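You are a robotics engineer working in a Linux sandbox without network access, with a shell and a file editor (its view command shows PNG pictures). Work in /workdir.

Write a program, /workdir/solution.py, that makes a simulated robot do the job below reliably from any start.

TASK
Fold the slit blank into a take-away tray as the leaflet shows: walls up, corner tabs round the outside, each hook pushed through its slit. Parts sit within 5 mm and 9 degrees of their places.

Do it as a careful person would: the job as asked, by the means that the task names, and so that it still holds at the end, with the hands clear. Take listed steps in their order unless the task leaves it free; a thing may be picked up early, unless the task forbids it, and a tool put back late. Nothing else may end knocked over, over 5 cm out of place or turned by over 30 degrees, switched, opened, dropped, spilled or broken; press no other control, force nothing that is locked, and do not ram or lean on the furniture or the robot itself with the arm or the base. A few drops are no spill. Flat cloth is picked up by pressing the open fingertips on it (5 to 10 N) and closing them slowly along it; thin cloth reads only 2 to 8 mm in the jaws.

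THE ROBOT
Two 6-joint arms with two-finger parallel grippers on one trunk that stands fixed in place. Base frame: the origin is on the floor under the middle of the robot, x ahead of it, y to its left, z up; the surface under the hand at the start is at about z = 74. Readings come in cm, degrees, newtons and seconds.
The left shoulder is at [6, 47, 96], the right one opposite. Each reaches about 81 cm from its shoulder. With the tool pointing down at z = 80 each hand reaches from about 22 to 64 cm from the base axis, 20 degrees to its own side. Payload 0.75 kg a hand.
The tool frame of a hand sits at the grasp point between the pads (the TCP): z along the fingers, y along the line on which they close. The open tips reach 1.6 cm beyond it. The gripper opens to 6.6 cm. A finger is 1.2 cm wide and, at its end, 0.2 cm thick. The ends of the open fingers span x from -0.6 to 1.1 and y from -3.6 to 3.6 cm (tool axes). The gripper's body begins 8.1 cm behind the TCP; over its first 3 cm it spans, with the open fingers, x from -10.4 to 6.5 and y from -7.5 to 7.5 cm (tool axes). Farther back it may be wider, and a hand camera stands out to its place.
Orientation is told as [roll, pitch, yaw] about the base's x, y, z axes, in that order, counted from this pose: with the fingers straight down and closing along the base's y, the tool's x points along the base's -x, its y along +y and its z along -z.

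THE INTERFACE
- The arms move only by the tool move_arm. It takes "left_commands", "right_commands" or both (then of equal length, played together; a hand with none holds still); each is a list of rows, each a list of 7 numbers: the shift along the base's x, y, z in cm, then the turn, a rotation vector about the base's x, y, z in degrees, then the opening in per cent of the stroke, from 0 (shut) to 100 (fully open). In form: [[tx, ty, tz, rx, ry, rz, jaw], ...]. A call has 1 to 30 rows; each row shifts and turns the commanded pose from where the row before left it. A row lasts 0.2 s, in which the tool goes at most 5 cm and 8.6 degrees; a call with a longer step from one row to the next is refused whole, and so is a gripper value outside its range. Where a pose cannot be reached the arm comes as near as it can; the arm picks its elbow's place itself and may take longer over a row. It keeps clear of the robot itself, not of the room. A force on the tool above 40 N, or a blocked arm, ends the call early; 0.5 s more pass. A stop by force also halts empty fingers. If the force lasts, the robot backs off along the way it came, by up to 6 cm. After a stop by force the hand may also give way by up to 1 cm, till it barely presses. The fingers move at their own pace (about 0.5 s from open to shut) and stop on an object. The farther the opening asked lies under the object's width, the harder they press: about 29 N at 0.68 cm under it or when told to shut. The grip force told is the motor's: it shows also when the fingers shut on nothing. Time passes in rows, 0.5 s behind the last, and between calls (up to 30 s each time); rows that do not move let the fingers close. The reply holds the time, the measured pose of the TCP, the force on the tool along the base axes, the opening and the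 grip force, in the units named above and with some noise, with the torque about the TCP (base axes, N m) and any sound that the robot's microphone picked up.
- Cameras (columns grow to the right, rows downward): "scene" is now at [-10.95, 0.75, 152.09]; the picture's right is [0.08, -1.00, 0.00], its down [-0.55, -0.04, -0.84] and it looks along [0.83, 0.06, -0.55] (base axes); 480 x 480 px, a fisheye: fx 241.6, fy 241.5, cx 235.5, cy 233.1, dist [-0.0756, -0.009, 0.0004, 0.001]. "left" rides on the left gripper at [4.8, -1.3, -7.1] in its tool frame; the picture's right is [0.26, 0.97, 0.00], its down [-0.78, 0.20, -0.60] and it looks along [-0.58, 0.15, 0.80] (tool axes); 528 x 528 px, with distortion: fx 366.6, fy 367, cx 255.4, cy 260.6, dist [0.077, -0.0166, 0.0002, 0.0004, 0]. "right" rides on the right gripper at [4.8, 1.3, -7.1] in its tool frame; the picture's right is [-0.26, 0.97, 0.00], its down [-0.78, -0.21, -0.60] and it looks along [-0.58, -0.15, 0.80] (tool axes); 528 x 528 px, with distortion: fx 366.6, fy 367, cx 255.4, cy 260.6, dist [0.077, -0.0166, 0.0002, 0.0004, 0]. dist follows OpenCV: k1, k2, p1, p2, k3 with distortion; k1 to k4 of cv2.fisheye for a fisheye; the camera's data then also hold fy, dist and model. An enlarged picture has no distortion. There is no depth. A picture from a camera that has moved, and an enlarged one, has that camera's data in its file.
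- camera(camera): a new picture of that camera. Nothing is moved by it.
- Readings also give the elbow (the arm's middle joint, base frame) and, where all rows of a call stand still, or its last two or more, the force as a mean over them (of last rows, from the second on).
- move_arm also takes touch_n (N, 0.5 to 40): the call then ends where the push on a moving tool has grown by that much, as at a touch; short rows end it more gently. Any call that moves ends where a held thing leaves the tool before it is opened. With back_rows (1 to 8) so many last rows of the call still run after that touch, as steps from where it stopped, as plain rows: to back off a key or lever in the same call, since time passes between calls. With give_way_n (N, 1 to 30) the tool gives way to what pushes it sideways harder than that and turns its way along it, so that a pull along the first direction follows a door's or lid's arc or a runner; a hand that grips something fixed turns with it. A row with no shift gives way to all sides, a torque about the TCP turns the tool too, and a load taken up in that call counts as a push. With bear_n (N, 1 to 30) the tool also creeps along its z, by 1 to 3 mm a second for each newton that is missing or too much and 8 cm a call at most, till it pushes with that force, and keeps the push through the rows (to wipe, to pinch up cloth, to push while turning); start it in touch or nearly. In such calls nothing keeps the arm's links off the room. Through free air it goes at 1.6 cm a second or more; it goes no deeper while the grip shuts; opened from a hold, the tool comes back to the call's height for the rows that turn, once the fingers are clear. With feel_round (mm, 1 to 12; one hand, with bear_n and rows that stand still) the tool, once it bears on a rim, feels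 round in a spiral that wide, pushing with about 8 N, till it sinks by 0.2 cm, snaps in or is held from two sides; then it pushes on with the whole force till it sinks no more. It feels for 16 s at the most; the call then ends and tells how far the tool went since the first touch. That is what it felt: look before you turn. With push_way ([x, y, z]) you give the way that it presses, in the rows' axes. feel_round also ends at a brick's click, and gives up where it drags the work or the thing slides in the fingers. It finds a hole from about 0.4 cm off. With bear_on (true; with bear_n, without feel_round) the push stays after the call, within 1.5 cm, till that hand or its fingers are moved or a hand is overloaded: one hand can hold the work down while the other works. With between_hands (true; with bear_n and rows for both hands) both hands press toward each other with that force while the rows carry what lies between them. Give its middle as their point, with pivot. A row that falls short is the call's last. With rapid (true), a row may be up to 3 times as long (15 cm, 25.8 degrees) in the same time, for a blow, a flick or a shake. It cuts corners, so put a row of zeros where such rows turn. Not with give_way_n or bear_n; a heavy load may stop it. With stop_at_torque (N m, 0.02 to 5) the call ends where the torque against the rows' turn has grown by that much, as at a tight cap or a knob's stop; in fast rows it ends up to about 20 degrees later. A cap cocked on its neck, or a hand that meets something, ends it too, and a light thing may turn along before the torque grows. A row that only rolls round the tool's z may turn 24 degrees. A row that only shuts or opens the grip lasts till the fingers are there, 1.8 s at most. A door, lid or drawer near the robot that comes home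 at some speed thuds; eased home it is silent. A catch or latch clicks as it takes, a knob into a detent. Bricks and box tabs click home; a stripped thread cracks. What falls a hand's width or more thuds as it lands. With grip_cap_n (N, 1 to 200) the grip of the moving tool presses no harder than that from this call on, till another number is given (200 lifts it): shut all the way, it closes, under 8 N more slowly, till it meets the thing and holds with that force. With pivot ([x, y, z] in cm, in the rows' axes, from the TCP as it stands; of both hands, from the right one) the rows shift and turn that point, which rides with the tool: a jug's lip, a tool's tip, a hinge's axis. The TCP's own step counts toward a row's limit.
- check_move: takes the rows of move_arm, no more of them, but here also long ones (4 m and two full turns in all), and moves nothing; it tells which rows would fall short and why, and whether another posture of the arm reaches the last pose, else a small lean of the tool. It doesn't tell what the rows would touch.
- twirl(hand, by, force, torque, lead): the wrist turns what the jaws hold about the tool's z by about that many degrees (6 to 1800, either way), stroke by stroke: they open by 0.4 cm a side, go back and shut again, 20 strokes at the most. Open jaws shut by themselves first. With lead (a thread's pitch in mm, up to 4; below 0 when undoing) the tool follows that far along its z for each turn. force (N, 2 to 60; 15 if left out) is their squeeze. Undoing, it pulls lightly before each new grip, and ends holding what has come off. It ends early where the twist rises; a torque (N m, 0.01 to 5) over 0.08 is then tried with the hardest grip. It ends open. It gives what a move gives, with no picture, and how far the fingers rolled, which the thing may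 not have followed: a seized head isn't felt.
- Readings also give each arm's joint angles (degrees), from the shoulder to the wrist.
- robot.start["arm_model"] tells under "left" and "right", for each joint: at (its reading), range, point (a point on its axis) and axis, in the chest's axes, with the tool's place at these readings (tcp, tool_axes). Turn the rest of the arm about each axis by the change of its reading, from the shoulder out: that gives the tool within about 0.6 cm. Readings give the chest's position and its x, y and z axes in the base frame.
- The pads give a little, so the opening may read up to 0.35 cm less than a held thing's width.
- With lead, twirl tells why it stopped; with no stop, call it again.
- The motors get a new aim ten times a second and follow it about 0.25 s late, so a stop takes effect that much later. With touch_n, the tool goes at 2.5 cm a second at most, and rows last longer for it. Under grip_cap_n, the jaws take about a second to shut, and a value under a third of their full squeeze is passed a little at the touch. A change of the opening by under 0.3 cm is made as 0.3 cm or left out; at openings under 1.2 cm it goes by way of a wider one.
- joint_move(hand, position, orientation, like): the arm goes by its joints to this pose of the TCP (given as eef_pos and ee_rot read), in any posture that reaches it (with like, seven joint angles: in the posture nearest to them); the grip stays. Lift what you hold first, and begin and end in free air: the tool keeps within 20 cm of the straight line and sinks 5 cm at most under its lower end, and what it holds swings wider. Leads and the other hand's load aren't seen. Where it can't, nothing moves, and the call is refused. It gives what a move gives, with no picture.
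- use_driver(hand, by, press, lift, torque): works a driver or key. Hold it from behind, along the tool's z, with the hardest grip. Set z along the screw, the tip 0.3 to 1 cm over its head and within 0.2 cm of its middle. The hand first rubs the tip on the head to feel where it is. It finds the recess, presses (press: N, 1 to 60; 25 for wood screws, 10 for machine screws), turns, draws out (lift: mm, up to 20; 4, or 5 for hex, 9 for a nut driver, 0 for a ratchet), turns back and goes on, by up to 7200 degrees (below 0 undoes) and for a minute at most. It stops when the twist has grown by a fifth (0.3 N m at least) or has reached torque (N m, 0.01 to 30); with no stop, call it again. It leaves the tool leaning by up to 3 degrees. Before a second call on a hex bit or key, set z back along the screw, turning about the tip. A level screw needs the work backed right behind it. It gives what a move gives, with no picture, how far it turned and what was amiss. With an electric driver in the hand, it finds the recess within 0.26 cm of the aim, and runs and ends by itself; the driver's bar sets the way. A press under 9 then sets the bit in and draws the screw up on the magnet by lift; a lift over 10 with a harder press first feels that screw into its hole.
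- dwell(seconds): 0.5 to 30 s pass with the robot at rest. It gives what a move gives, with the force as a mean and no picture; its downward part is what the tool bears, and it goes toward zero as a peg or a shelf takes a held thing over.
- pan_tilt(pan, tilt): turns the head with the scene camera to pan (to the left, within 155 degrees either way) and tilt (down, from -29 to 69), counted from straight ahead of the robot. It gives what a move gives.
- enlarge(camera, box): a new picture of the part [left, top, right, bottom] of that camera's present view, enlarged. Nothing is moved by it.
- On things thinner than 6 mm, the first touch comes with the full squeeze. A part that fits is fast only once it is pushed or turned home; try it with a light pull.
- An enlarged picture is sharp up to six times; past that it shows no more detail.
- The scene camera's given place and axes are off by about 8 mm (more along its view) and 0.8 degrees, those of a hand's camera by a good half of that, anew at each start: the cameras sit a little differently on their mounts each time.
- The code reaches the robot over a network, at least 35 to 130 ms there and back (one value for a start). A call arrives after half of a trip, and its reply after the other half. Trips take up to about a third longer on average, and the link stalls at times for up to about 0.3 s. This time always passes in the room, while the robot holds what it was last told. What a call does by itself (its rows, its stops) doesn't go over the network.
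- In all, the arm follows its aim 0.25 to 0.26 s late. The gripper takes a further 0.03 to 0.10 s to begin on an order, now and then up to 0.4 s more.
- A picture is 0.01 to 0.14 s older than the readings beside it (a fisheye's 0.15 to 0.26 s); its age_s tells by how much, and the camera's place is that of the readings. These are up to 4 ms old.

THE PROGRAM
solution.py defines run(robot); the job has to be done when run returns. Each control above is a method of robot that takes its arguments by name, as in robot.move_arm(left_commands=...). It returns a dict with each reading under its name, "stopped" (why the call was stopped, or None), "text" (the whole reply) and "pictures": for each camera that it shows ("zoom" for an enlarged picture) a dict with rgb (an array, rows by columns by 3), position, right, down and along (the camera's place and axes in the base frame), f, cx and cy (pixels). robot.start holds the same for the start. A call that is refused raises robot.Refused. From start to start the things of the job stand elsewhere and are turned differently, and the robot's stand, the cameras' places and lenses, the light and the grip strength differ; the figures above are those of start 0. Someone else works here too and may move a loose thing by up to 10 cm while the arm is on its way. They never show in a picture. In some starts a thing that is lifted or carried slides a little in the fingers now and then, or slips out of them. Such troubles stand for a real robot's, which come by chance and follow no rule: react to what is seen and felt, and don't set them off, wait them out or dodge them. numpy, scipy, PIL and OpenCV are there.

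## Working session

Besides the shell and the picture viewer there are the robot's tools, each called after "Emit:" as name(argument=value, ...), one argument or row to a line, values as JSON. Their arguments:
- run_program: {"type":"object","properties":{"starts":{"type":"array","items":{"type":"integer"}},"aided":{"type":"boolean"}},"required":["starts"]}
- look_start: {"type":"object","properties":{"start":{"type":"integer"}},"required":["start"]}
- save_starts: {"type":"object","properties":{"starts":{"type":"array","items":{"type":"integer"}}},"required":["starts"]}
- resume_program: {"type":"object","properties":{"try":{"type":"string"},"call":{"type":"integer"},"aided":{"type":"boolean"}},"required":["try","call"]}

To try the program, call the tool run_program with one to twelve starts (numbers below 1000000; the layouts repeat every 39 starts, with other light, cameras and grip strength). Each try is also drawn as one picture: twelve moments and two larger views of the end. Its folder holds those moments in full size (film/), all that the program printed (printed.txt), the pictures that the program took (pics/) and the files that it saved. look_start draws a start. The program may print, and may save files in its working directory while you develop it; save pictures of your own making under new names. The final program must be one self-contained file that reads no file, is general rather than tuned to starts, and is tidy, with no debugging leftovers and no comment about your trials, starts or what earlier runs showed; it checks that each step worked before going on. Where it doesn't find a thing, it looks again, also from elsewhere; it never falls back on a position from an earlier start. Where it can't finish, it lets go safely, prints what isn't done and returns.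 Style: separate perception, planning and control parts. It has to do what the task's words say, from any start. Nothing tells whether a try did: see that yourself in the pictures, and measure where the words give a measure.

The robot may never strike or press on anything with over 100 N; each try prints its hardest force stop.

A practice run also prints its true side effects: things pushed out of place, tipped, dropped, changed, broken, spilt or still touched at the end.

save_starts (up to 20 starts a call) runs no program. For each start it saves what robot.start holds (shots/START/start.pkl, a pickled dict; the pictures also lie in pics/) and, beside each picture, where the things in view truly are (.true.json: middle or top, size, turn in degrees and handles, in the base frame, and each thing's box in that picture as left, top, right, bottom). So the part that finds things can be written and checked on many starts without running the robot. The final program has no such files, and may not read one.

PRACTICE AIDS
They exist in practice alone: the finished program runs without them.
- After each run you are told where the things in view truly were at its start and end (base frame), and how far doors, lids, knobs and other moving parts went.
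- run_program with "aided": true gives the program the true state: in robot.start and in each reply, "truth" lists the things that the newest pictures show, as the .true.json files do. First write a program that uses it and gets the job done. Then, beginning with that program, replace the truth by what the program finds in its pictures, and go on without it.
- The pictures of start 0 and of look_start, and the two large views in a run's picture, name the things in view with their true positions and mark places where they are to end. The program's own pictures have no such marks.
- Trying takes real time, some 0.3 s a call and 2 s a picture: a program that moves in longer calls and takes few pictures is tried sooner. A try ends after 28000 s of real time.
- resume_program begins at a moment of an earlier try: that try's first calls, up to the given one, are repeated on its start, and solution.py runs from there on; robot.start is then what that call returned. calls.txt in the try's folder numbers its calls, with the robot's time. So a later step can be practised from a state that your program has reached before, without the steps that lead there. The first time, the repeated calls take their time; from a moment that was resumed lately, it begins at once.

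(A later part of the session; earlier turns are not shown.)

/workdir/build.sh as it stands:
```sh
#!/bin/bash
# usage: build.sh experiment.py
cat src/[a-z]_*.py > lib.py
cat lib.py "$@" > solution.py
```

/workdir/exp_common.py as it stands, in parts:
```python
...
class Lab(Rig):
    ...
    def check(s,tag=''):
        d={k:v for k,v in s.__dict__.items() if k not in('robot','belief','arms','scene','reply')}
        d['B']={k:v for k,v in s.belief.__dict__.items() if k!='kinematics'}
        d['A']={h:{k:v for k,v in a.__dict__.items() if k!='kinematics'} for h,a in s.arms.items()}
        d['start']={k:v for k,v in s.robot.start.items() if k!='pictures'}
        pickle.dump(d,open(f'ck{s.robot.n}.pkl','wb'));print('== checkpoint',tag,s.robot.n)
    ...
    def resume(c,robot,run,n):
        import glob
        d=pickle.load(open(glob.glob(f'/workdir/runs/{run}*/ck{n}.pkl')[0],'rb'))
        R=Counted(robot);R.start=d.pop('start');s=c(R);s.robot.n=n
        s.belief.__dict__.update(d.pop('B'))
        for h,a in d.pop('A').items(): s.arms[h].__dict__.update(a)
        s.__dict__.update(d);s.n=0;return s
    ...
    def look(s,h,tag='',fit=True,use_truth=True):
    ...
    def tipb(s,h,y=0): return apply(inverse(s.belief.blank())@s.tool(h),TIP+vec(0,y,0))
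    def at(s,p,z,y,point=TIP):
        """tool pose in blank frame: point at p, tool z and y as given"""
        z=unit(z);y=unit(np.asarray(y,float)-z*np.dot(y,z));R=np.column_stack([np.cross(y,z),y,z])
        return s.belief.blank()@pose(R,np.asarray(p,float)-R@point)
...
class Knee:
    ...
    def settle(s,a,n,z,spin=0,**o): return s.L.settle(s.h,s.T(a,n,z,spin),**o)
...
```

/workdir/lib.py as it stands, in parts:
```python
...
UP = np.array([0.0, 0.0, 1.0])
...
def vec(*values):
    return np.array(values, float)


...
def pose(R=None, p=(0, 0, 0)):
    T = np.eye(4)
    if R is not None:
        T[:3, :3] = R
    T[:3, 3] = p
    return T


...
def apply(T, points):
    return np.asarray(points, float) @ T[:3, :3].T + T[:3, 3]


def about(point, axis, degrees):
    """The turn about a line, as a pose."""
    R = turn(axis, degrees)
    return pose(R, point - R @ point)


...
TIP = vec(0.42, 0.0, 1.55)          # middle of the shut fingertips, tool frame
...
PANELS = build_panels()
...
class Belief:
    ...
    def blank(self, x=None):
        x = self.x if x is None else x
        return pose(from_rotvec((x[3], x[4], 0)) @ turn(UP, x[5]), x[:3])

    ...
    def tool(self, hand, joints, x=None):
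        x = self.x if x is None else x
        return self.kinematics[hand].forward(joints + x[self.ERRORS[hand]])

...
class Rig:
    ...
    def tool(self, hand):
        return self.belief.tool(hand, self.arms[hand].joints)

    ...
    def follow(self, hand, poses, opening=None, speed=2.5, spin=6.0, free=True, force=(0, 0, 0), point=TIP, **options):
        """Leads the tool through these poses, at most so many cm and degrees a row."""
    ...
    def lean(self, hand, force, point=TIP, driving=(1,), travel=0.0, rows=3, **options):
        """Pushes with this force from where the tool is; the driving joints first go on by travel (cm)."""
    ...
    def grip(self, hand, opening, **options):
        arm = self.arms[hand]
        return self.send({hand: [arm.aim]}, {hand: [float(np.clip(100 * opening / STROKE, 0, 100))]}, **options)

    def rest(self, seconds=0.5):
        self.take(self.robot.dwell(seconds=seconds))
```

```bash
cd /workdir; cat exp_common.py
```

```text
import pickle,re
from PIL import Image, ImageDraw
np.set_printoptions(precision=2,suppress=True,linewidth=200)
def overlay(fit):
    im=fit.picture.rgb.copy()
    if not hasattr(fit,'uv'): return im
    for u,h,c,l in zip(fit.uv,fit.hit,fit.on_card,fit.lit):
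        col=((0,255,255) if c else (0,255,0)) if h else ((255,0,0) if l else (120,120,120))
        cv2.circle(im,(int(u[0]*16),int(u[1]*16)),14,col,-1,cv2.LINE_AA,4)
    return im
def true_things(truth):
    return {t['name'][16:]:t for t in truth if t['name'].startswith('slit')}
def flap_of(name,t,B):
    p=apply(inverse(B),t['pivot']);sx,sy=int(np.sign(p[0])),int(np.sign(p[1]))
    return ('end',sx) if 'end wall' in name else ('side',sy) if 'side wall' in name else ('tab',sx,sy) if 'tab' in name else ('hook',sx,sy)
NAMES={}
for sx,a in((1,'right'),(-1,'left')):
    NAMES[a+' end wall']=('end',sx)
    for sy,b in((1,'back'),(-1,'front')):
        NAMES[b+' side wall']=('side',sy);NAMES[f'{b} {a} corner tab']=('tab',sx,sy);NAMES[f'{b} {a} hook']=('hook',sx,sy)
SHORT={f:f[0][0].upper()+''.join('+' if k>0 else '-' for k in f[1:]) for f in FLAPS}
class Counted:
    def __init__(s,r): s.r=r;s.n=0;s.start=r.start;s.Refused=r.Refused
    def __getattr__(s,k):
        f=getattr(s.r,k)
        def g(**a):
            s.n+=1;r=f(**a)
            for l in r.get('text','').split('\n'):
                if re.search('sound|click|thud|crack|heard',l,re.I): print('SOUND',s.n,l)
            return r
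        return g
class Lab(Rig):
    def __init__(s,robot,start=None):
        super().__init__(Counted(robot));s.n=0;s.true={};s.place=None;s.log=[]
    def check(s,tag=''):
        d={k:v for k,v in s.__dict__.items() if k not in('robot','belief','arms','scene','reply')}
        d['B']={k:v for k,v in s.belief.__dict__.items() if k!='kinematics'}
        d['A']={h:{k:v for k,v in a.__dict__.items() if k!='kinematics'} for h,a in s.arms.items()}
        d['start']={k:v for k,v in s.robot.start.items() if k!='pictures'}
        pickle.dump(d,open(f'ck{s.robot.n}.pkl','wb'));print('== checkpoint',tag,s.robot.n)
    @classmethod
    def resume(c,robot,run,n):
        import glob
        d=pickle.load(open(glob.glob(f'/workdir/runs/{run}*/ck{n}.pkl')[0],'rb'))
        R=Counted(robot);R.start=d.pop('start');s=c(R);s.robot.n=n
        s.belief.__dict__.update(d.pop('B'))
        for h,a in d.pop('A').items(): s.arms[h].__dict__.update(a)
        s.__dict__.update(d);s.n=0;return s
    def send(s,aims,jaws,**o):
        d=super().send(aims,jaws,**o)
        for h in aims:
            a=s.arms[h];s.log.append((h,d,a.aim.copy(),a.joints.copy(),a.force.copy(),np.array(s.reply[h+'_torque'])))
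        return d
    def setup(s):
        st=s.robot.start
        for h in HANDS:
            p=Picture(st['pictures'][h]);s.belief.mounts[h]=find_camera_mount(p,inverse(read_pose(st,h))@p.pose,6.6)
        b=true_things(st['truth'])[''];yaw=b['yaw']-180*(b['yaw']>0)
        s.belief.forget(s.belief.PLACE,[*b['centre'][:2],74,0,0,yaw],[.05,.05,.02,.02,.02,.4])
        s.moved={h:s.arms[h].joints for h in HANDS}
    def note(s,r):
        T=true_things(r.get('truth',[]))
        if '' in T: s.place=(T['']['centre'],T['']['yaw'],T['']['tilt'])
        new={NAMES[k]:t['now'] for k,t in T.items() if k};s.true.update(new);s.new=new
    def tt(s): return ' '.join(f'{SHORT[f]}={a:.0f}' for f,a in s.new.items() if abs(a)>.5)+' '+str(s.place)
    def save(s,im,t):
        im=Image.fromarray(im);d=ImageDraw.Draw(im);d.rectangle([0,12,6*len(t)+4,24],fill=(0,0,0));d.text((2,12),t,fill=(255,255,0));im.save(f'v{s.n:03d}.png');s.n+=1
    def look(s,h,tag='',fit=True,use_truth=True):
        r=s.robot.camera(camera=h);s.note(r);B=s.belief;p=Picture(r['pictures'][h]);q=s.arms[h].joints
        if not fit:
            tag and print(tag,s.tt());s.save(p.rgb,tag+' '+s.tt());return
        if use_truth:
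            for f,a in s.new.items(): B.forget([B.index(f)],a,.5)
        d=np.abs(q-s.moved[h]).max();s.moved[h]=q
        Ji=np.linalg.inv(s.arms[h].kinematics.jacobian(q));k=min(1,.15+d/40);e=B.ERRORS[h]
        B.P[np.ix_(e,e)]+=Ji@np.diag((k*vec(.3,.3,.3,1,1,1))**2)@Ji.T
        T0=s.tool(h);F=EdgeFit(B,p,h,q).run()
        if F.count>40 and F.share>.5: F.accept()
        print(tag,h,F.count,'%.2f'%F.share,'corr',difference(s.tool(h),T0),'tip',s.tipb(h),s.tt())
        s.save(overlay(F),tag+' '+s.tt());return F
    def spy(s,P,tag='',half=22):
        if not hasattr(s,'scene'): s.scene=Picture(s.robot.camera(camera='scene')['pictures']['scene'])
        u,v=s.scene.pixels(apply(inverse(s.scene.pose),[P]))[0]
        r=s.robot.enlarge(camera='scene',box=[int(u-half),int(v-half),int(u+half),int(v+half)]);s.note(r)
        print(tag,s.tt());s.save(r['pictures']['zoom']['rgb'],tag+' '+s.tt())
    def tipb(s,h,y=0): return apply(inverse(s.belief.blank())@s.tool(h),TIP+vec(0,y,0))
    def at(s,p,z,y,point=TIP):
        """tool pose in blank frame: point at p, tool z and y as given"""
        z=unit(z);y=unit(np.asarray(y,float)-z*np.dot(y,z));R=np.column_stack([np.cross(y,z),y,z])
        return s.belief.blank()@pose(R,np.asarray(p,float)-R@point)
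    def dump(s,name='state.pkl'):
        B=s.belief
        pickle.dump(dict(x=B.x,P=B.P,mounts=B.mounts,arms={h:{k:v for k,v in a.__dict__.items() if k!='kinematics'} for h,a in s.arms.items()},moved=s.moved,log=s.log),open(name,'wb'))
S=lambda a:np.sin(np.radians(a));C=lambda a:np.cos(np.radians(a))
def press(L,h,force=17,step=.3,show=True):
    for k in range(12):
        L.shift(h,(0,0,-step),2)
        if L.arms[h].force[2]>force: break
    if show: print('press',k,L.tipb(h),L.arms[h].force)
class Scoop:
    """crease point c (blank frame), outward direction o, radius r"""
    def __init__(s,L,h,c,o,r,tilt,show=False):
        s.L,s.h,s.c,s.o,s.r,s.a,s.show=L,h,vec(*c),vec(*o),r,tilt,show
        s.side=np.cross(UP,s.o);s.z=-S(tilt)*s.o-C(tilt)*UP
        s.sg=1 if h=='right' else -1
        s.y=-s.sg*s.o;s.pt=TIP+vec(0,-s.sg*3.3,0);s.arm=L.arms[h]
    def T(s,d,z,v=0): return s.L.at(s.c+d*s.o+z*UP+v*s.side,s.z,s.y,s.pt)
    def tip(s):
        p=apply(inverse(s.L.belief.blank())@s.L.tool(s.h),s.pt)-s.c
        return vec(p@s.o,p[2],p@s.side)
    def F(s,fd,fz): return s.L.belief.blank()[:3,:3]@(fd*s.o+fz*UP)
    def st(s,t):
        if s.show: print('   ',t,s.tip(),s.L.belief.blank()[:3,:3].T@s.arm.force)
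    def go(s,d,z,v=0,fd=0,fz=0,**o): s.L.follow(s.h,[s.T(d,z,v)],force=s.F(fd,fz),point=s.pt,**o)
    def approach(s,gap=.3):
        L=s.L
        s.go(s.r+1.5,1.6,opening=6.6);L.rest();L.look(s.h)
        s.go(s.r+gap,.9);s.go(s.r+gap,.8);L.rest();L.look(s.h)
        s.go(s.r+gap,.6);s.go(s.r+gap,.45);s.st('over')
        z=s.tip()[1];low=z
        for k in range(12):
            z-=.12;p=s.tip();s.go(s.r+gap,z,free=False)
            if z<s.tip()[1]-.2 and p[1]-s.tip()[1]<.04: break
        s.st('down');s.z0=s.tip()[1]
    def engage(s,P):
        for f in (.6,1):
            s.go(s.r+.05,s.z0-.05,0,-P*f,-1,free=False,speed=.1);s.st('push')
        return s.tip()[0]>s.r-.3
    def state(s):
        d,z,v=s.tip();z-=s.z0;d+=s.r-s.r0
        return np.degrees(np.arctan2(z,d)),np.hypot(z,d)
    def lift(s,P,top,step=.15,k=0,keep=False):
        if not keep: s.r0=s.tip()[0];s.t2=0
        A=s.arm
        for i in range(60):
            t,r=s.state()
            if r<s.r-.35 or t>s.t2+np.degrees(.6/s.r): return False
            if t>top: return True
            s.t2=t2=max(s.t2,t+np.degrees(step/s.r));T=k*t;z=s.tip()[1]
            s.go(s.r0-s.r+s.r*C(t2),s.z0+s.r*S(t2),0,-P*C(t)-T*S(t),-P*S(t)+T*C(t),free=False,speed=.1);s.st('lift %.0f/%.0f'%(t,t2))
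            miss=s.z0+s.r*S(t2)-s.tip()[1]
            if miss>.04: A.lag[1]-=np.clip(miss*1.3,0,.25)
        return False
def hold(L,h,p,z,y,F=14):
    L.follow(h,[L.at((p[0],p[1],2),z,y)],opening=0)
    L.follow(h,[L.at((p[0],p[1],.6),z,y)])
    L.lean(h,vec(0,0,-3),travel=L.tipb(h)[2]-.16);print('hold',L.tipb(h),L.arms[h].force)
    L.lean(h,vec(0,0,-F))
    print('hold',L.tipb(h),L.arms[h].force)

def touch(L,h,Tf,pt,z=.5,F=7.5,step=.12):
    """Tf(z) pose; descend until the force reading says so"""
    A=L.arms[h]
    for k in range(20):
        z-=step;L.follow(h,[Tf(z)],free=False,point=pt)
        if A.force[2]>F: break
    return z
def waist(L,h,pt,force,rows=3):
    A=L.arms[h];d=A.load_for(force,pt)[0];a0=A.aim.copy()
    d=A.joints[0]+d+np.sign(d)*A.play[0]-a0[0]
    L.send({h:[a0+np.r_[d*(k+1)/rows,0,0,0,0,0] for k in range(rows)]},{h:[A.jaw]*rows})
def hook_flip(L,h,c,a=25,P=5,rows=4):
    H=('hook',*c);A=L.arms[h]
    s=Scoop(L,h,(18.51*c[0],12.9*c[1],0),(c[0],0,0),1.1,a,show=True)
    tang=unit(np.cross(UP,L.belief.blank()@np.r_[s.c,1][:4] if 0 else apply(L.belief.blank(),s.c)-A.kinematics.shoulder))
    inward=s.F(-1,0);tang*=np.sign(tang@inward);lat=(tang@(L.belief.blank()[:3,:3]@s.side))/(tang@inward)
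    print('off tangent',np.degrees(np.arctan(lat)))
    s.go(s.r+1.5,1.6,opening=6.6);L.rest();L.look(h)
    g=.3;v=-lat*g
    s.go(s.r+g,.9,v);s.go(s.r+g,.8,v);L.rest();L.look(h)
    s.go(s.r+g,.6,v);s.go(s.r+g,.45,v);s.st('over')
    touch(L,h,lambda z:s.T(s.r+g,z,v),s.pt,s.tip()[1]);s.st('down')
    waist(L,h,s.pt,tang*(P+1));s.st('preload')
    for w in (5.6,4.6,3.6,2.6,0):
        L.send({h:[A.aim]},{h:[100*w/6.6]});s.st('close %.1f'%w);L.look(h,'c%.1f'%w,fit=False)
    s.go(0,2.5,free=False);s.go(2.6,2,opening=6.6);L.rest();L.look(h,'after')
    return s
def hook_flat(L,h,c,a=23):
    s=Scoop(L,h,(18.51*c[0],12.9*c[1],0),(c[0],0,0),1.1,a,show=True);s.pt=TIP
    s.go(2.2,1.2,opening=0);s.go(1.8,.6);s.go(1.6,.35);s.st('ready')
    for d,z in ((1,.35),(.55,.45),(.3,.8),(-.1,.85),(-.5,.75)):
        s.go(d,z,speed=.3);s.st('%.2f %.2f'%(d,z));L.look(h,'%.2f %.2f'%(d,z),fit=False)
    touch(L,h,lambda z:s.T(-.55,z),s.pt,.7,F=10,step=.15);s.st('pressed');L.look(h,'pressed',fit=False)
    s.go(-.3,1.6,free=False);s.go(1.5,2.2);s.go(2.6,2.2,opening=6.6);s.pt=TIP+vec(0,-s.sg*3.3,0);s.go(2.6,2);L.rest();L.look(h,'after')

class Hinge:
    """work at a crease: frame from belief; tilt a (outward lean), cam side, finger point"""
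    def __init__(s,L,h,flap,along=0,cam=1,show=True):
        s.L,s.h,s.flap,s.along,s.cam,s.show=L,h,flap,along,cam,show;s.arm=L.arms[h];s.p=PANELS[flap];s.parent=None
    def frame(s):
        p=s.p;F=s.L.belief.frames()[p.parent] if s.parent is None else s.L.belief.blank()@s.parent
        return F@pose(np.column_stack([p.outward,-p.axis,UP]),p.crease-p.axis*s.along-vec(0,0,CARD/2))
    def pt(s,w): return TIP+vec(0,s.cam*w/2,0)
    def T(s,d,z,a,w,v=0):
        y=s.cam*vec(C(a),0,-S(a));zt=vec(-S(a),0,-C(a));R=np.column_stack([np.cross(y,zt),y,zt])
        return s.frame()@pose(R,vec(d,v,z)-R@s.pt(w))
    def tip(s,w=None):
        p=apply(inverse(s.frame())@s.L.tool(s.h),s.pt(s.arm.opening if w is None else w));return p[[0,2,1]]
    def st(s,t):
        if s.show: print('   ',t,s.tip(),'w %.2f'%s.arm.opening,s.frame()[:3,:3].T@s.arm.force,s.L.reply[s.h+'_gripper_force'])
    def go(s,d,z,a,w,v=0,fd=0,fz=0,jaw=None,**o):
        return s.L.follow(s.h,[s.T(d,z,a,w,v)],opening=w if jaw is None else jaw,force=s.frame()[:3,:3]@vec(fd,0,fz),point=s.pt(w),**o)
    def arc(s,r,t0,t1,a,w,**o):
        n=int(abs(t1-t0)/8)+1
        return s.L.follow(s.h,[s.T(r*C(t),.08+r*S(t),a,w) for t in np.linspace(t0,t1,n+1)[1:]],**o)
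def wall_lift(L,h,flap,along,cam,a=30,top=30,P=5,far=True,k=.2):
    s=Hinge(L,h,flap,along,cam);r=3.79;w=6.59;A=s.arm
    if far: s.go(r+1.5,6,a,w)
    s.go(r+1.5,1.6,a,w);L.rest();L.look(h)
    s.go(r+.45,.9,a,w);L.rest();L.look(h)
    s.go(r+.45,.4,a,w);s.st('over');pt=s.pt(w)
    L.lean(h,vec(0,0,-3),pt,travel=s.tip()[1]-.05);s.st('down')
    F=s.frame();R=F[:3,:3];tang=unit(np.cross(UP,F[:3,3]+r*R[:,0]-A.kinematics.shoulder));c=-tang@R[:,0];tang*=np.sign(c);c=abs(c)
    print('    off',np.degrees(np.arccos(c)))
    L.lean(h,tang*(P*c+2)-3*UP,pt,driving=(0,1),travel=0,rows=1) if 0 else None
    load=A.load_for(tang*(P*c+2),pt)[0];lever=abs(load)*1.1*100/(P*c+2)
    a0=A.aim.copy();d=A.joints[0]+load+np.sign(load)*(.16+np.degrees((s.tip()[0]-r)/c/lever))-a0[0]
    L.send({h:[a0+np.r_[d*(i+1)/4,0,0,0,0,0] for i in range(4)]},{h:[A.jaw]*4});s.st('push')
    d0,z0,v0=s.tip(w)
    t0=0
    for t1 in (10,20,top):
        ts=np.linspace(t0,t1,4)[1:] if t0 else np.r_[0,np.linspace(0,t1,4)[1:]]
        d,z,v=s.tip(w);rr=np.hypot(d-d0+r,z-z0);t=np.degrees(np.arctan2(z-z0,d-d0+r))
        if rr<r-.5: break
        ts=np.linspace(t,t1,5)
        L.creep(h,pt,[apply(F,(d0-r+rr*C(t),v,z0+rr*S(t))) for t in ts],[R@(P*vec(-C(t),0,-S(t))+min(2,t*k)*vec(-S(t),0,C(t))) for t in ts]);t0=t1
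        s.st('lift %d'%t1);L.look(h,'lift',fit=False)
    return s
def unhold(L,h):
    T=L.tool(h);L.follow(h,[pose(T[:3,:3],T[:3,3]+vec(0,0,1.5))],free=False,speed=.5);L.follow(h,[pose(T[:3,:3],T[:3,3]+vec(0,0,7))],opening=6.6)
def lift2(L,h,flap,along,cam,a=10,P=11,top=50,gap=.35,press=4,w=6.59,far=True):
    s=Hinge(L,h,flap,along,cam,show=False);r=3.79;A=s.arm;pt=s.pt(w)
    if far: s.go(r+1.5,6,a,w);s.go(r+1.5,1.6,a,w);L.rest();L.look(h)
    s.go(r+gap+.3,1.0,a,w);L.rest();L.look(h)
    s.go(r+gap,.7,a,w);s.go(r+gap,.35,a,w);o=[s.tip(w)]
    L.lean(h,vec(0,0,-press),pt,travel=s.tip()[1]-.03);o.append(s.tip(w))
    d0,z0,v0=s.tip(w);A.goal=A.joints.copy()
    s.go(r-.05,z0,a,w,v0,fd=-P*.5,fz=-press,free=False,speed=.1);o.append(s.tip(w))
    s.go(r-.05,z0,a,w,v0,fd=-P,fz=-press,free=False,speed=.1);o.append(s.tip(w))
    d1,z1,v1=s.tip(w);R=s.frame()[:3,:3]
    if d1>r-.4:
        ts=np.r_[np.arange(2.5,10,2.5),np.arange(10,top+.1,5)];aims=[];q=None
        for t in ts:
            q=L.joints_for(h,s.T(d1-r+r*C(t),z1+r*S(t),a,w,v1),q);p=np.interp(t,[15,50],[P,P*.6])
            aims+=A.aims_for([q],A.load_for(R@(p*vec(-C(t),0,-S(t))+1*vec(-S(t),0,C(t))),pt),False)
        L.send({h:aims},{h:[A.jaw]*len(aims)})
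    o.append(s.tip(w));print('lift',*o,s.frame()[:3,:3].T@A.force)
    L.look(h,'lifted',fit=False)
    d,z,v=s.tip(w);s.go(d+.9,z+.5,a,w,free=False);s.go(r+1,z+.3,a,w);L.rest();L.look(h,'released')
    s.show=True
    return s
def stroke(s,top,a=10,w=6.59,dwell=0,r=2.8):
    L,h=s.L,s.h;t0=L.belief.angle(s.flap)
    e=vec(3.79*C(t0),3.79*S(t0));low=max(.35,e[1]-1.0)
    s.go(e[0]+.8,e[1]+.5,a,w);s.go(e[0]+.6,low,a,w)
    ts=np.linspace(t0,top,int(abs(top-t0)/7)+2);path=[]
    for t in ts:
        z=max(low,min(r,3.79*S(t)-1.0));path.append(s.T(max(3.79*C(t),z/np.tan(np.radians(t)) if t>85 else -9)-.1 if t<=85 else z/np.tan(np.radians(t)),z,a,w))
    L.follow(h,path,point=s.pt(w),free=False,force=s.frame()[:3,:3]@vec(-1,0,0));s.st('pushed')
    if dwell: L.rest(dwell)
    L.look(h,'pushed',fit=False)
    s.go(3.5,3,a,w,free=False);s.go(4.6,3,a,w);L.rest();L.look(h,'released')
def lift2(L,h,flap,along,cam,a=10,P=11,tops=(8,15,25,35,50),gap=.3,press=3,w=6.59,far=True,pics=True):
    s=Hinge(L,h,flap,along,cam,show=False);r=3.79;A=s.arm;pt=s.pt(w)
    if far: s.go(r+1.5,6,a,w);s.go(r+1.5,1.6,a,w);L.rest();L.look(h)
    s.go(r+gap+.3,1.0,a,w);L.rest();L.look(h)
    s.go(r+gap,.7,a,w);s.go(r+gap,.35,a,w);o=[s.tip(w)]
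    L.lean(h,vec(0,0,-press),pt,travel=s.tip()[1]-.03);o.append(s.tip(w))
    d0,z0,v0=s.tip(w);A.goal=A.joints.copy();R=s.frame()[:3,:3]
    s.go(r-.05,z0,a,w,v0,fd=-P*.5,fz=-press,free=False,speed=.1);o.append(s.tip(w))
    s.go(r-.05,z0,a,w,v0,fd=-P,fz=-press,free=False,speed=.1);o.append(s.tip(w))
    d1,z1,v1=s.tip(w);t0=0;print('lift',*o)
    for top in tops:
        if np.hypot(s.tip(w)[0]-d1+r,s.tip(w)[1]-z1)<r-.4: break
        ts=np.linspace(t0,top,int(np.ceil((top-t0)/(2 if top<16 else 3.5)))+1)[1:];aims=[];q=None;a0=A.aim.copy()
        for t in ts:
            q=L.joints_for(h,s.T(d1-r+r*C(t),z1+r*S(t),a,w,v1),q);p=np.interp(t,[25,50],[P,P*.7])
            aims+=A.aims_for([q],A.load_for(R@(p*vec(-C(t),0,-S(t))+1*vec(-S(t),0,C(t))),pt),False)
        if t0==0: aims=[a0+(aims[0]-a0)*k/6 for k in range(1,6)]+aims
        L.send({h:aims},{h:[A.jaw]*len(aims)});t0=top
        d,z,v=s.tip(w);print('   to',top,'at %.1f r %.2f v %.2f'%(np.degrees(np.arctan2(z-z1,d-d1+r)),np.hypot(z-z1,d-d1+r),v),R.T@A.force,end=' ')
        if pics: L.note(L.robot.camera(camera=h))
        print(L.new.get(flap))
    d,z,v=s.tip(w);s.go(d+.9,z+.5,a,w,free=False);s.go(r+1,z+.3,a,w);L.rest();L.look(h,'released')
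    s.show=True
    return s
def lift3(L,h,flap,along,cam,a=25,P=11,top=36,gap=.3,press=3,w=6.59,far=True):
    s=Hinge(L,h,flap,along,cam,show=False);r=3.79;A=s.arm;pt=s.pt(w)
    if far: s.go(r+1.5,6,a,w);s.go(r+1.5,1.6,a,w);L.rest();L.look(h)
    s.go(r+gap+.3,1.0,a,w);L.rest();L.look(h)
    s.go(r+gap,.7,a,w);s.go(r+gap,.35,a,w);o=[s.tip(w)]
    L.lean(h,vec(0,0,-press),pt,travel=s.tip()[1]-.03);o.append(s.tip(w))
    d0,z0,v0=s.tip(w);A.goal=A.joints.copy();R=s.frame()[:3,:3]
    s.go(r-.05,z0,a,w,v0,fd=-P*.5,fz=-press,free=False,speed=.1);o.append(s.tip(w))
    s.go(r-.05,z0,a,w,v0,fd=-P,fz=-press,free=False,speed=.1);o.append(s.tip(w))
    d1,z1,v1=s.tip(w);t0=0;print('lift',*o);rr=r;extra=0;seen=[]
    for k in range(30):
        d,z,v=s.tip(w);t=np.degrees(np.arctan2(z-z1,d-d1+r));r2=np.hypot(z-z1,d-d1+r);seen.append('%.0f/%.2f'%(t,r2))
        if r2<rr-.3 or t>top: break
        rr=r2;extra=np.clip(extra+.25*(t0-t),0,3);t1=min(t0,t+3)+5
        aims=[];q=None;a0=A.aim.copy()
        for t in np.linspace(t1-5,t1,4)[1:]:
            q=L.joints_for(h,s.T(d1-r+rr*C(t),z1+rr*S(t),a,w,v),q)
            aims+=A.aims_for([q],A.load_for(R@(P*vec(-C(t),0,-S(t))+(1+extra)*vec(-S(t),0,C(t))),pt),False)
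        if t0==0: aims=[a0+(aims[0]-a0)*k/6 for k in range(1,6)]+aims
        L.send({h:aims},{h:[A.jaw]*len(aims)});t0=t1
    print('   ',*seen,extra,R.T@A.force)
    d,z,v=s.tip(w);s.go(d+.9,z+.5,a,w,free=False);s.go(r+1,z+.3,a,w);L.rest();L.look(h,'released')
    s.show=True
    return s
def raise_wall(L,h,flap,along,cam,**o):
    for k in range(4):
        s=lift3(L,h,flap,along,cam,far=k==0,**o)
        if L.belief.angle(flap)>8: return s
        L.belief.loosen([0,1,5],[.2,.2,.7])
    raise Trouble('no lift')
def clamp(L,h,flap,along,cam,lean=0,zt=1.8):
    s=Hinge(L,h,flap,along,cam);t=L.belief.angle(flap);d=(3.79*C(t)+zt/np.tan(np.radians(t)))/2
    T=lambda d,z:s.T(d,z,lean,0)
    L.follow(h,[T(d,7)],opening=4.5);L.rest();L.look(h,'over clamp')
    L.follow(h,[T(d,zt)]);L.grip(h,0);s.st('clamped')
    B=L.belief;F=s.frame();p=apply(L.tool(h),TIP);shift=F[:3,0]*((p-F[:3,3])@F[:3,0]+.05)
    B.x[:2]+=shift[:2];B.loosen([0,1,5],[.3,.3,2]);B.forget([B.index(flap)],85-lean,2)
    return s
def carry(L,h,shift,yaw=0):
    B=L.belief;T0=L.tool(h);c=B.x[:3].copy()
    L.follow(h,[pose(None,(*shift,0))@about(c,UP,yaw)@T0],speed=1,spin=3)
    D=L.tool(h)@inverse(T0);B.x[:2]=apply(D,c)[:2];B.x[5]+=to_rotvec(D[:3,:3])[2];B.loosen([0,1,5],[.3,.3,2])
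class Knee:
    """vertical tool at an upright crease; a along the parent, n inward, z height, spin toward the fold"""
    def __init__(s,L,h,flap,cam=-1): s.L,s.h,s.flap,s.cam,s.arm=L,h,flap,cam,L.arms[h];s.fix()
    def fix(s):
        p=PANELS[s.flap];F=s.L.belief.frames()[p.parent];s.o=apply(F,p.crease)*vec(1,1,0)+vec(0,0,74)
        s.a=unit((F[:3,:3]@p.outward)*vec(1,1,0));n=np.cross(UP,s.a);s.sense=np.sign(n@F[:3,2]);s.n=n*s.sense
    def T(s,a,n,z,spin=0):
        x=s.cam*s.a;R=np.column_stack([x,np.cross(-UP,x),-UP])
        return about(s.o,UP,s.sense*spin)@pose(R,s.o+a*s.a+n*s.n+z*UP-R@TIP)
    def tip(s):
        p=apply(s.L.tool(s.h),TIP)-s.o;return vec(p@s.a,p@s.n,p[2])
    def st(s,t): print('   ',t,s.tip(),'w %.2f'%s.arm.opening,vec(s.arm.force@s.a,s.arm.force@s.n,s.arm.force[2]),s.L.reply[s.h+'_gripper_force'])
    def go(s,a,n,z,spin=0,**o): return s.L.follow(s.h,[s.T(a,n,z,spin)],**o)
    def settle(s,a,n,z,spin=0,**o): return s.L.settle(s.h,s.T(a,n,z,spin),**o)
def twist(L,h,c,top=100):
    s=Knee(L,h,('hook',*c));a=.95
    s.go(a+1,1,7,opening=6.6);L.rest();L.look(h,'far');s.fix()
    s.go(a,0,4.5);L.rest();L.look(h,'near');s.fix()
    s.go(a,0,1.9,opening=3.5);L.rest();L.look(h,'down');s.fix()
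    s.settle(a,0,1.9);s.st('at');L.grip(h,0);s.st('pinched');L.look(h,'pinched',fit=False)
    for lo,hi in ((0,top/2),(top/2,top)):
        L.follow(h,[s.T(a,0,1.9,t) for t in np.linspace(lo,hi,7)[1:]]);s.st('twisted');L.look(h,'twisted',fit=False)
    L.rest(3)
    L.follow(h,[s.T(a,0,1.9,t) for t in np.linspace(top,55,5)[1:]]);L.grip(h,1.5);s.go(a,0,4.5,55)
    s.go(a+.5,0,4.5,opening=6.6);L.rest();L.look(h,'after twist')
def channel(L,h,c,w=1.0,g=.35):
    s=Knee(L,h,('hook',*c));n=g+.08-w/2
    s.go(2.0,n,1.8,opening=3.5);L.rest();L.look(h,'ready');s.fix()
    L.grip(h,w);s.settle(1.7,n,1.8);s.st('start')
    for a in (1.1,.7,.3,-.1,-.5):
        s.go(a,n,1.8,speed=.2);s.st('a %.1f'%a);L.look(h,'a %.1f'%a,fit=False)
    L.grip(h,0);s.st('squeezed');L.look(h,'squeezed',fit=False);L.rest(10);L.look(h,'squeezed',fit=False)
    L.grip(h,3);s.go(-.5,n,4.5);s.go(1.5,0,4.5,opening=6.6);L.rest();L.look(h,'after squeeze')
```

```bash
cd /workdir; cat src/d_fit.py; cat e13.py; cat e12.py; cat e11.py
```

```text
# ---------------------------------------------------------------- perception: the blank's edges

class Outline:
    """Points on the blank's cut edges, and which of them a camera can see."""

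    def __init__(self):
        points, normals, owner, weight = [], [], [], []
        for index, panel in enumerate(PANELS.values()):
            for a, b in panel.cut:
                length = np.linalg.norm(b - a)
                count = int(max(3, length / (0.16 if length < 3.5 else 0.4)))
                margin = min(0.25, 0.13 / length)
                for share in np.linspace(margin, 1 - margin, count):
                    points.append([*(a + share * (b - a)), CARD / 2])
                    normals.append([(b - a)[1] / length, -(b - a)[0] / length, 0])
                    owner.append(index)
        self.points, self.normals, self.owner = np.array(points), np.array(normals), np.array(owner)

    def placed(self, frames, points, owner):
        T = np.array(list(frames.values()))[owner]
        return np.einsum("nij,nj->ni", T[:, :3, :3], points) + T[:, :3, 3]

    def turned(self, frames, vectors, owner):
        return np.einsum("nij,nj->ni", np.array(list(frames.values()))[owner, :3, :3], vectors)

    @staticmethod
    def first_hit(frames, eye, targets, skip):
        """For rays from the eye through the targets: the nearest panel hit, and at what share of the way."""
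        nearest, which = np.full(len(targets), np.inf), np.full(len(targets), -1)
        for index, (name, panel) in enumerate(PANELS.items()):
            back = inverse(frames[name])
            start = apply(back, eye)
            ray = apply(back, targets) - start
            share = (CARD / 2 - start[2]) / np.where(np.abs(ray[:, 2]) < 1e-9, 1e-9, ray[:, 2])
            spot = start[:2] + share[:, None] * ray[:, :2]
            crossings = np.zeros(len(targets), int)
            for ring in panel.rings:
                a, b = ring[:, None], np.roll(ring, -1, axis=0)[:, None]
                spans = (a[..., 1] > spot[:, 1]) != (b[..., 1] > spot[:, 1])
                rise = np.where(spans, b[..., 1] - a[..., 1], 1)
                crossings += (spans & (spot[:, 0] < a[..., 0] + (spot[:, 1] - a[..., 1]) / rise
                                       * (b[..., 0] - a[..., 0]))).sum(axis=0)
            hit = (crossings % 2 == 1) & (share > 0) & (share < nearest) & (skip != index)
            nearest[hit], which[hit] = share[hit], index
        return nearest, which


OUTLINE = Outline()


class Belief:
    """What is known of the blank (pose, crease angles) and of the errors in the robot's readings.

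    One Gaussian over all of it; each picture narrows it by fitting the blank's cut edges.
    """
    PLACE, ANGLES = np.arange(0, 6), np.arange(6, 18)
    ERRORS = {"left": np.arange(18, 24), "right": np.arange(24, 30), "scene": np.arange(30, 36)}
    JOINT_DOUBT = vec(0.6, 0.8, 0.8, 1.5, 1.5, 2.5)

    def __init__(self, kinematics):
        self.kinematics = kinematics
        self.mounts = {}
        self.x = np.zeros(36)
        self.P = np.diag(np.r_[3, 3, 0.3, 0.02, 0.02, 6, np.full(12, 0.3), self.JOINT_DOUBT, self.JOINT_DOUBT,
                               0.6, 0.6, 0.8, 0.6, 0.6, 0.6]**2)

    def blank(self, x=None):
        x = self.x if x is None else x
        return pose(from_rotvec((x[3], x[4], 0)) @ turn(UP, x[5]), x[:3])

    def index(self, flap):
        return self.ANGLES[FLAPS.index(flap)]

    def angle(self, flap):
        return self.x[self.index(flap)]

    def frames(self, x=None):
        x = self.x if x is None else x
        T = self.blank(x)
        return {name: T @ frame for name, frame in fold(x[self.ANGLES]).items()}

    def tool(self, hand, joints, x=None):
        x = self.x if x is None else x
        return self.kinematics[hand].forward(joints + x[self.ERRORS[hand]])

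    def camera(self, source, picture, joints, x=None):
        x = self.x if x is None else x
        if source == "scene":
            return nudged(picture.pose, x[self.ERRORS["scene"]])
        return self.tool(source, joints, x) @ self.mounts[source]

    def loosen(self, indices, doubt):
        self.P[indices, indices] += np.square(doubt)

    def forget(self, indices, values, doubt):
        self.x[indices] = values
        self.P[indices, :] = 0
        self.P[:, indices] = 0
        self.P[indices, indices] = np.square(doubt)


class EdgeFit:
    """Fits a belief to one picture."""

    def __init__(self, belief, picture, source, joints=None):
        self.belief, self.picture, self.source, self.joints = belief, picture, source, joints
        self.free = np.r_[belief.PLACE, belief.ANGLES, belief.ERRORS[source]]
        self.dark = cv2.dilate((cv2.GaussianBlur(picture.rgb.max(axis=2), (0, 0), 1.5) < 52).astype(np.uint8),
                               np.ones((5, 5), np.uint8)).astype(np.float32)

    def project(self, x, points, owner):
        camera = self.belief.camera(self.source, self.picture, self.joints, x)
        return self.picture.pixels(apply(inverse(camera), OUTLINE.placed(self.belief.frames(x), points, owner)))

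    def edges(self, x, border=4):
        """The edge points in view: place on their panels, pixels, pixel normals, and whether card lies behind."""
        frames = self.belief.frames(x)
        camera = self.belief.camera(self.source, self.picture, self.joints, x)
        eye = camera[:3, 3]
        world = OUTLINE.placed(frames, OUTLINE.points, OUTLINE.owner)
        keep = np.flatnonzero(self.picture.inside(self.picture.pixels(apply(inverse(camera), world)), border))
        world, points, flat, owner = world[keep], OUTLINE.points[keep], OUTLINE.normals[keep], OUTLINE.owner[keep]
        outward = OUTLINE.turned(frames, flat, owner)
        face = OUTLINE.turned(frames, np.tile(UP, (len(keep), 1)), owner)
        tangent = np.cross(face, outward)
        ray = world - eye
        ray /= np.linalg.norm(ray, axis=1)[:, None]
        across = np.cross(tangent, ray)
        length = np.linalg.norm(across, axis=1)
        across *= (np.sign((across * outward).sum(axis=1)) / (length + 1e-9))[:, None]
        rim = np.sign((across * face).sum(axis=1))
        cut_seen = (outward * ray).sum(axis=1) < 0
        points = points + np.outer(rim * np.where(cut_seen, 0.25, 0.5) * CARD, UP)
        world = OUTLINE.placed(frames, points, owner)
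        covered = np.zeros(len(keep), bool)
        behind = np.zeros(len(keep), int)
        for offset in (-0.08, 0.1, 0.2):
            share, _ = OUTLINE.first_hit(frames, eye, world + offset * across, owner)
            covered |= share < 0.998
            behind += np.isfinite(share) & (offset > 0)
        uv = self.picture.pixels(apply(inverse(camera), world))
        along = self.picture.pixels(apply(inverse(camera), world + 0.01 * tangent)) - uv
        out = self.picture.pixels(apply(inverse(camera), world + 0.01 * across)) - uv
        normal = np.c_[-along[:, 1], along[:, 0]] / (np.linalg.norm(along, axis=1)[:, None] + 1e-9)
        normal *= np.sign((normal * out).sum(axis=1))[:, None]
        good = ~covered & (length > 0.3) & (behind != 1)
        return points[good], owner[good], uv[good], normal[good], behind[good] == 2

    def jacobian(self, x, points, owner, uv):
        J = np.zeros((len(uv), 2, len(x)))
        for k in self.free:
            moved = x.copy()
            moved[k] += 0.01
            J[:, :, k] = (self.project(moved, points, owner) - uv) / 0.01
        return J

    def rough(self, x, rng):
        """A search through the belief's range for the state whose outline has card inside and table outside."""
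        P = self.belief.P
        points, owner, uv, normal, on_card = self.edges(x, border=-30)
        points, owner, uv, normal = points[~on_card], owner[~on_card], uv[~on_card], normal[~on_card]
        if len(uv) < 10:
            return x, 4.0
        J = self.jacobian(x, points, owner, uv)
        root = np.linalg.cholesky(P + 1e-10 * np.eye(len(x)))
        _, size, ways = np.linalg.svd((J @ root).reshape(-1, len(x)), full_matrices=False)
        size = size / np.sqrt(len(uv))
        ways = ways[:max(1, int((size > 1.0).sum()))]
        moves = (J @ root @ ways.T).astype(np.float32)
        mean, spread = np.zeros(len(ways)), np.eye(len(ways)) * 1.4
        width = size[0]
        last = self.picture.size - 1
        for _ in range(8):
            blur = float(np.clip(width / 3, 1.5, 8))
            smooth = cv2.GaussianBlur(self.picture.brown, (0, 0), blur)
            lit = cv2.GaussianBlur(self.dark, (0, 0), blur / 2) < 0.2
            gx, gy = (np.pad(-blur * np.gradient(smooth, axis=a)[1:-1, 1:-1], 1) * lit for a in (1, 0))
            tries = mean + rng.standard_normal((700, len(ways))) @ spread.T
            at = np.clip(np.rint(uv[:, :, None] + moves @ tries.T.astype(np.float32)), 0, last).astype(int)
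            step = gx[at[:, 1], at[:, 0]] * normal[:, :1] + gy[at[:, 1], at[:, 0]] * normal[:, 1:]
            score = np.clip(step / 0.08, -1, 1).sum(axis=0) - 0.5 * (tries**2).sum(axis=1)
            best = tries[np.argsort(-score)[:35]]
            mean = best.mean(axis=0)
            spread = np.linalg.cholesky(1.5 * np.atleast_2d(np.cov(best.T)) + 1e-8 * np.eye(len(ways)))
            width = np.sqrt(np.square(moves @ spread).sum() / len(uv))
            if width < 2.5:
                break
        return x + root @ ways.T @ mean, width

    def match(self, uv, normal, on_card, reach):
        """Offset along each normal to the nearest fitting edge, and whether there is one."""
        colour, offsets = steps_along(self.picture.brown, uv, normal, reach)
        shade, _ = steps_along(np.log(self.picture.grey + 10), uv, normal, reach)
        score = np.where(on_card[:, None], np.abs(shade) / 0.07, colour / 0.035)
        near = np.exp(-0.5 * (offsets / reach)**2)
        offset, _ = best_step(np.minimum(score, 3 + 0.3 * score) * near, offsets)
        height = score[np.arange(len(uv)), np.abs(offsets - offset[:, None]).argmin(axis=1)]
        spot = uv + offset[:, None] * normal
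        lit = (sample(self.dark, spot) < 0.5) & self.picture.inside(spot)
        return offset, (height > 1) & lit, sample(self.dark, uv) < 0.5

    def run(self, seed=0):
        belief = self.belief
        x, width = self.rough(belief.x.copy(), np.random.default_rng(seed))
        information = np.linalg.inv(belief.P)
        H = information
        for reach in (np.clip(3 * width, 8, 20), 8, 6, 4, 3, 3):
            points, owner, uv, normal, on_card = self.edges(x)
            if len(uv) < 10:
                self.share, self.count = 0.0, 0
                return self
            offset, found, lit = self.match(uv, normal, on_card, reach)
            J = np.einsum("nik,ni->nk", self.jacobian(x, points, owner, uv), normal)
            trust = found * np.where(on_card, 0.4, 1.0) / 2.0**2
            change = np.zeros(len(x))
            for _ in range(6):
                weight = trust / (1 + ((offset - J @ change) / (reach / 4))**2)
                H = (J.T * weight) @ J + information
                change = np.linalg.solve(H, (J.T * weight) @ offset - information @ (x - belief.x))
            x = x + change
        self.x, self.P = x, np.linalg.inv(H)
        self.owner, self.on_card, self.lit, self.uv = owner, on_card, lit, uv
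        self.hit = found & (np.abs(offset - J @ change) < 1.5)
        self.count = int(self.hit.sum())
        self.share = (self.hit & ~on_card).sum() / max(1, (lit & ~on_card).sum())
        return self

    def accept(self):
        self.belief.x, self.belief.P = self.x, (self.P + self.P.T) / 2
def run(robot):
    L=Lab.resume(robot,'030',8);f=('side',1)
    s=raise_wall(L,'left',f,9,1);L.check('side lifted')
    stroke(s,95,a=15,dwell=3);s.go(3,8,10,6.6);L.follow('left',[L.at((-20,8,10),-UP,(0,1,0))])
    # drag toward the robot by the holder
    T=L.tool('right');L.lean('right',vec(0,0,-6));L.arms['right'].goal=L.arms['right'].joints
    L.follow('right',[pose(None,(-4,-4,0))@T],free=False,force=vec(-2,-2,-7),speed=.7)
    L.belief.x[:2]+=(L.tool('right')-T)[:2,3];L.belief.loosen([0,1,5],[.5,.5,3])
    unhold(L,'right');L.check('dragged')
    clamp(L,'right',f,-12,1);L.check('clamped')
    twist(L,'left',(-1,1));L.check('twisted')
    channel(L,'left',(-1,1));L.check('hooked')
def fine(L,h,flap,along,cam,a,P,press,gap=.3,w=6.59):
    s=Hinge(L,h,flap,along,cam,show=False);r=3.79;A=s.arm;pt=s.pt(w)
    s.go(r+gap+.3,1.0,a,w);L.rest();L.look(h)
    s.go(r+gap,.7,a,w);s.go(r+gap,.35,a,w)
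    L.lean(h,vec(0,0,-press),pt,travel=s.tip()[1]-.03)
    d0,z0,v0=s.tip(w);A.goal=A.joints.copy();R=s.frame()[:3,:3]
    def show(t,pic=False):
        if pic: L.note(L.robot.camera(camera=h))
        print('  %-10s'%t,np.round(s.tip(w),3),'F',np.round(R.T@A.force,1),'dq',A.joints-q0,'aim',A.aim-A.joints,L.new.get(flap) if pic else '')
    q0=A.joints.copy();print('TRY',a,P,press);show('down')
    s.go(r-.05,z0,a,w,v0,fd=-P*.5,fz=-press,free=False,speed=.1);show('half')
    s.go(r-.05,z0,a,w,v0,fd=-P,fz=-press,free=False,speed=.1);show('full')
    d1,z1,v1=s.tip(w);a0=A.aim.copy();aims=[a0];q=None
    for t in (2.5,5,7.5):
        q=L.joints_for(h,s.T(d1-r+r*C(t),z1+r*S(t),a,w,v1),q)
        aims+=A.aims_for([q],A.load_for(R@(P*vec(-C(t),0,-S(t))+1*vec(-S(t),0,C(t))),pt),False)
    for k in (.3,.5,.7,.85,1,1.5,2,3):
        i=min(int(k),2);L.send({h:[aims[i]+(aims[i+1]-aims[i])*(k-i)]},{h:[A.jaw]});show('k%.2f'%k,k>.4)
        if s.tip(w)[0]<3.3: break
    d,z,v=s.tip();s.go(max(d,3.8)+.6,z+.3,a,6.6,free=False);L.belief.loosen([0,1,5],[.05,.05,.2])
def run(robot):
    L=Lab.resume(robot,'030',8)
    f=('end',-1);s=Hinge(L,'left',f,-2,1);s.go(5.3,6,10,6.6);s.go(5.3,1.6,10,6.6);L.rest();L.look('left')
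    fine(L,'left',f,-2,1,10,11,4)
    fine(L,'left',f,-2,1,10,11,2)
    fine(L,'left',f,-2,1,20,11,4)
    fine(L,'left',f,-2,1,10,16,4)
def run(robot):
    L=Lab.resume(robot,'030',8)
    s=lift2(L,'left',('end',-1),-2,1,tops=np.arange(4,53,3));L.check('end lifted')
    if L.belief.angle(s.flap)<8: s=lift2(L,'left',('end',-1),-2,1,a=25,tops=np.arange(4,53,3));L.check('end lifted')
    if L.belief.angle(s.flap)>8:
        for dw in (0,0,0,25,0): stroke(s,90,dwell=dw)
        L.rest(25);L.look('left','later')
    s.go(5,8,10,6.6)
    L.check('end 90')
    s=lift2(L,'left',('side',1),11,1,a=25,P=14,tops=np.arange(4,53,3));L.check('side lifted')
    if L.belief.angle(s.flap)>8:
        stroke(s,90,dwell=25);stroke(s,90);L.check('side 90')
```

View /workdir/start0/pics/000_scene.png

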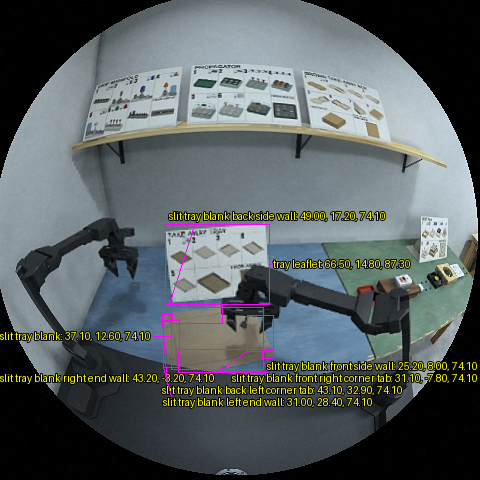

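```bash
cd /workdir; ls pics runs/034_start2 runs/034_start2/* | head -60; cat runs/034_start2/printed.txt | cut -c1-200 | tail -60
```

```text
runs/034_start2/calls.txt
runs/034_start2/film.png
runs/034_start2/printed.txt
runs/034_start2/solution.py
runs/034_start2/v000.png
runs/034_start2/v001.png
runs/034_start2/v002.png
runs/034_start2/v003.png
runs/034_start2/v004.png
runs/034_start2/v005.png
runs/034_start2/v006.png
runs/034_start2/v007.png
runs/034_start2/v008.png

pics:

runs/034_start2:
calls.txt
film
film.png
pics
printed.txt
solution.py
v000.png
v001.png
v002.png
v003.png
v004.png
v005.png
v006.png
v007.png
v008.png

runs/034_start2/film:
00_11s.png
01_22s.png
02_28s.png
03_39s.png
04_51s.png
05_61s.png
06_67s.png
07_78s.png
08_89s.png
09_101s.png
10_107s.png
11_114s.png

runs/034_start2/pics:
017_left.json
017_left.png
020_left.json
020_left.png
053_left.json
053_left.png
056_left.json
056_left.png
069_left.json
069_left.png
073_left.json
073_left.png
 left 221 0.96 corr [ 0.04 -0.74 -0.37 -2.91 -0.49  0.52] tip [-8.38 13.06  2.5 ]  ([35.3, 4.5, 74.1], -80.0, 0)
 left 188 0.92 corr [ 0.09 -0.07 -0.06 -0.01 -0.01 -0.02] tip [-8.88 12.35  2.38]  ([35.3, 4.5, 74.1], -80.0, 0)
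lift [ 4.28  0.54 -0.06] [ 4.   -0.32  0.21] [ 3.7  -0.31  0.25] [ 3.68 -0.3   0.28]
    0/3.79 3/3.71 5/3.65 9/3.48 11/3.34 12/3.20 14/3.02 15/2.90 16/2.84 17/2.74 17/2.62 18/2.47 19/2.44 19/2.38 20/2.27 20/2.20 20/2.19 18/1.99 167/1.35 3.0 [  9.31 -10.9   -6.  ]
released left 48 0.26 corr [0. 0. 0. 0. 0. 0.] tip [-9.33 12.66  1.4 ]  ([34.0, 5.2, 74.1], -76.0, 0)
 left 194 0.94 corr [ 0.16 -0.16 -0.04 -0.26 -0.18  0.04] tip [-7.18 13.86  2.23]  ([34.0, 5.2, 74.1], -76.0, 0)
lift [4.02 0.37 0.11] [ 3.89 -0.31  0.26] [ 3.71 -0.32  0.27] [ 3.68 -0.31  0.31]
    0/3.79 2/3.75 46/0.29 0.7352658760498552 [ 12.38 -13.72  -6.5 ]
released left 168 0.92 corr [ 0.15 -0.16  0.    0.11  0.   -0.36] tip [-8.92 12.82  1.51]  ([34.0, 5.2, 74.1], -76.0, 0)
 left 186 0.93 corr [ 0.01 -0.02 -0.04  0.    0.09 -0.03] tip [-8.77 12.22  2.41]  ([34.0, 5.2, 74.1], -76.0, 0)
lift [3.94 0.12 0.06] [ 3.87 -0.17  0.12] [ 3.69 -0.22  0.14] [ 3.69 -0.21  0.16]
    0/3.79 3/3.77 7/3.79 12/3.74 77/0.73 2.061930791026288 [ 10.55 -12.85  -5.8 ]
released left 186 0.93 corr [ 0.01 -0.03 -0.01 -0.08  0.   -0.01] tip [-9.12 12.75  2.21]  ([34.0, 5.2, 74.1], -76.0, 0)
 left 183 0.92 corr [ 0.   -0.01 -0.03  0.05  0.03 -0.  ] tip [-8.79 12.29  2.39]  ([34.0, 5.2, 74.1], -76.0, 0)
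lift [ 4.08  0.4  -0.06] [ 3.78 -0.38  0.17] [ 3.75 -0.41  0.13] [ 3.74 -0.41  0.18]
    0/3.79 2/3.74 8/3.73 12/3.73 13/3.69 15/3.68 17/3.54 19/3.36 20/3.32 20/3.27 21/3.25 21/3.24 21/3.21 20/3.22 21/3.20 20/3.18 20/3.17 20/3.13 19/3.10 126/1.29 3.0 [  9.55 -11.81  -4.3 ]
released left 120 0.59 corr [ 0.01 -0.02  0.04 -0.32 -0.22  0.06] tip [-9.15 12.93  2.16] S+=2 ([33.5, 5.4, 74.1], -74.0, 0)
Traceback (most recent call last):
  File "solution.py", line 1121, in run
    s=raise_wall(L,'left',f,9,1);L.check('side lifted')
  File "solution.py", line 1073, in raise_wall
    raise Trouble('no lift')
<run_path>.Trouble: no lift
```

```bash
cd /workdir; cat >> exp_common.py <<'E'
def edge_lift(L,h,flap,u,v0,v1,cam,cap=4,tops=(5,10,20,30),slack=.16,follow=1.0,press=2,far=True,pics=True):
    """pinch between v0 and v1 at u (blank frame) and turn the flap up"""
    A=L.arms[h];w=abs(v1-v0)+2*slack;v=(v0+v1)/2;y=(0,cam,0)
    T=lambda z:L.at((u,v,z),-UP,y)
    st=lambda t:print('   ',t,L.tipb(h),'w %.2f'%A.opening,L.belief.blank()[:3,:3].T@A.force,L.reply[h+'_gripper_force'])
    if far: L.follow(h,[T(7)],opening=6.6);L.follow(h,[T(2.5)]);L.rest();L.look(h)
    L.follow(h,[T(1.2)],opening=w);L.rest();L.look(h)
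    L.settle(h,T(.7),within=.06);L.follow(h,[T(.4)]);st('over')
    L.lean(h,vec(0,0,-press),travel=L.tipb(h)[2]-.0);st('down')
    L.grip(h,0,grip_cap_n=cap);st('shut')
    if pics: L.look(h,'shut',fit=False)
    A.goal=A.joints.copy();T0=L.tool(h);p=PANELS[flap];B=L.belief.blank();c=apply(B,p.crease);ax=B[:3,:3]@p.axis
    tip=apply(T0,TIP);t0=0
    def P(t):
        q=apply(about(c,ax,t),tip);return about(q,ax,t*follow)@pose(None,q-tip)@T0
    for t1 in tops:
        L.follow(h,[P(t) for t in np.linspace(t0,t1,5)[1:]],free=False,force=vec(0,0,.5));t0=t1;st('to %d'%t1)
        if pics: L.look(h,'lift %d'%t1,fit=False)
        if A.opening<abs(v1-v0)-.8: break
    L.grip(h,w+.5,grip_cap_n=200);T1=L.tool(h);L.follow(h,[pose(None,(0,0,2.5))@T1],free=False);L.rest();L.look(h,'released')
E
cat > e14.py <<'E'
def run(robot):
    L=Lab.resume(robot,'030',8)
    edge_lift(L,'left',('side',1),-17,11.35,14.5,1,cap=4)
    L.check('tab try')
E
./build.sh exp_common.py e14.py
```

```text
(no output)
```

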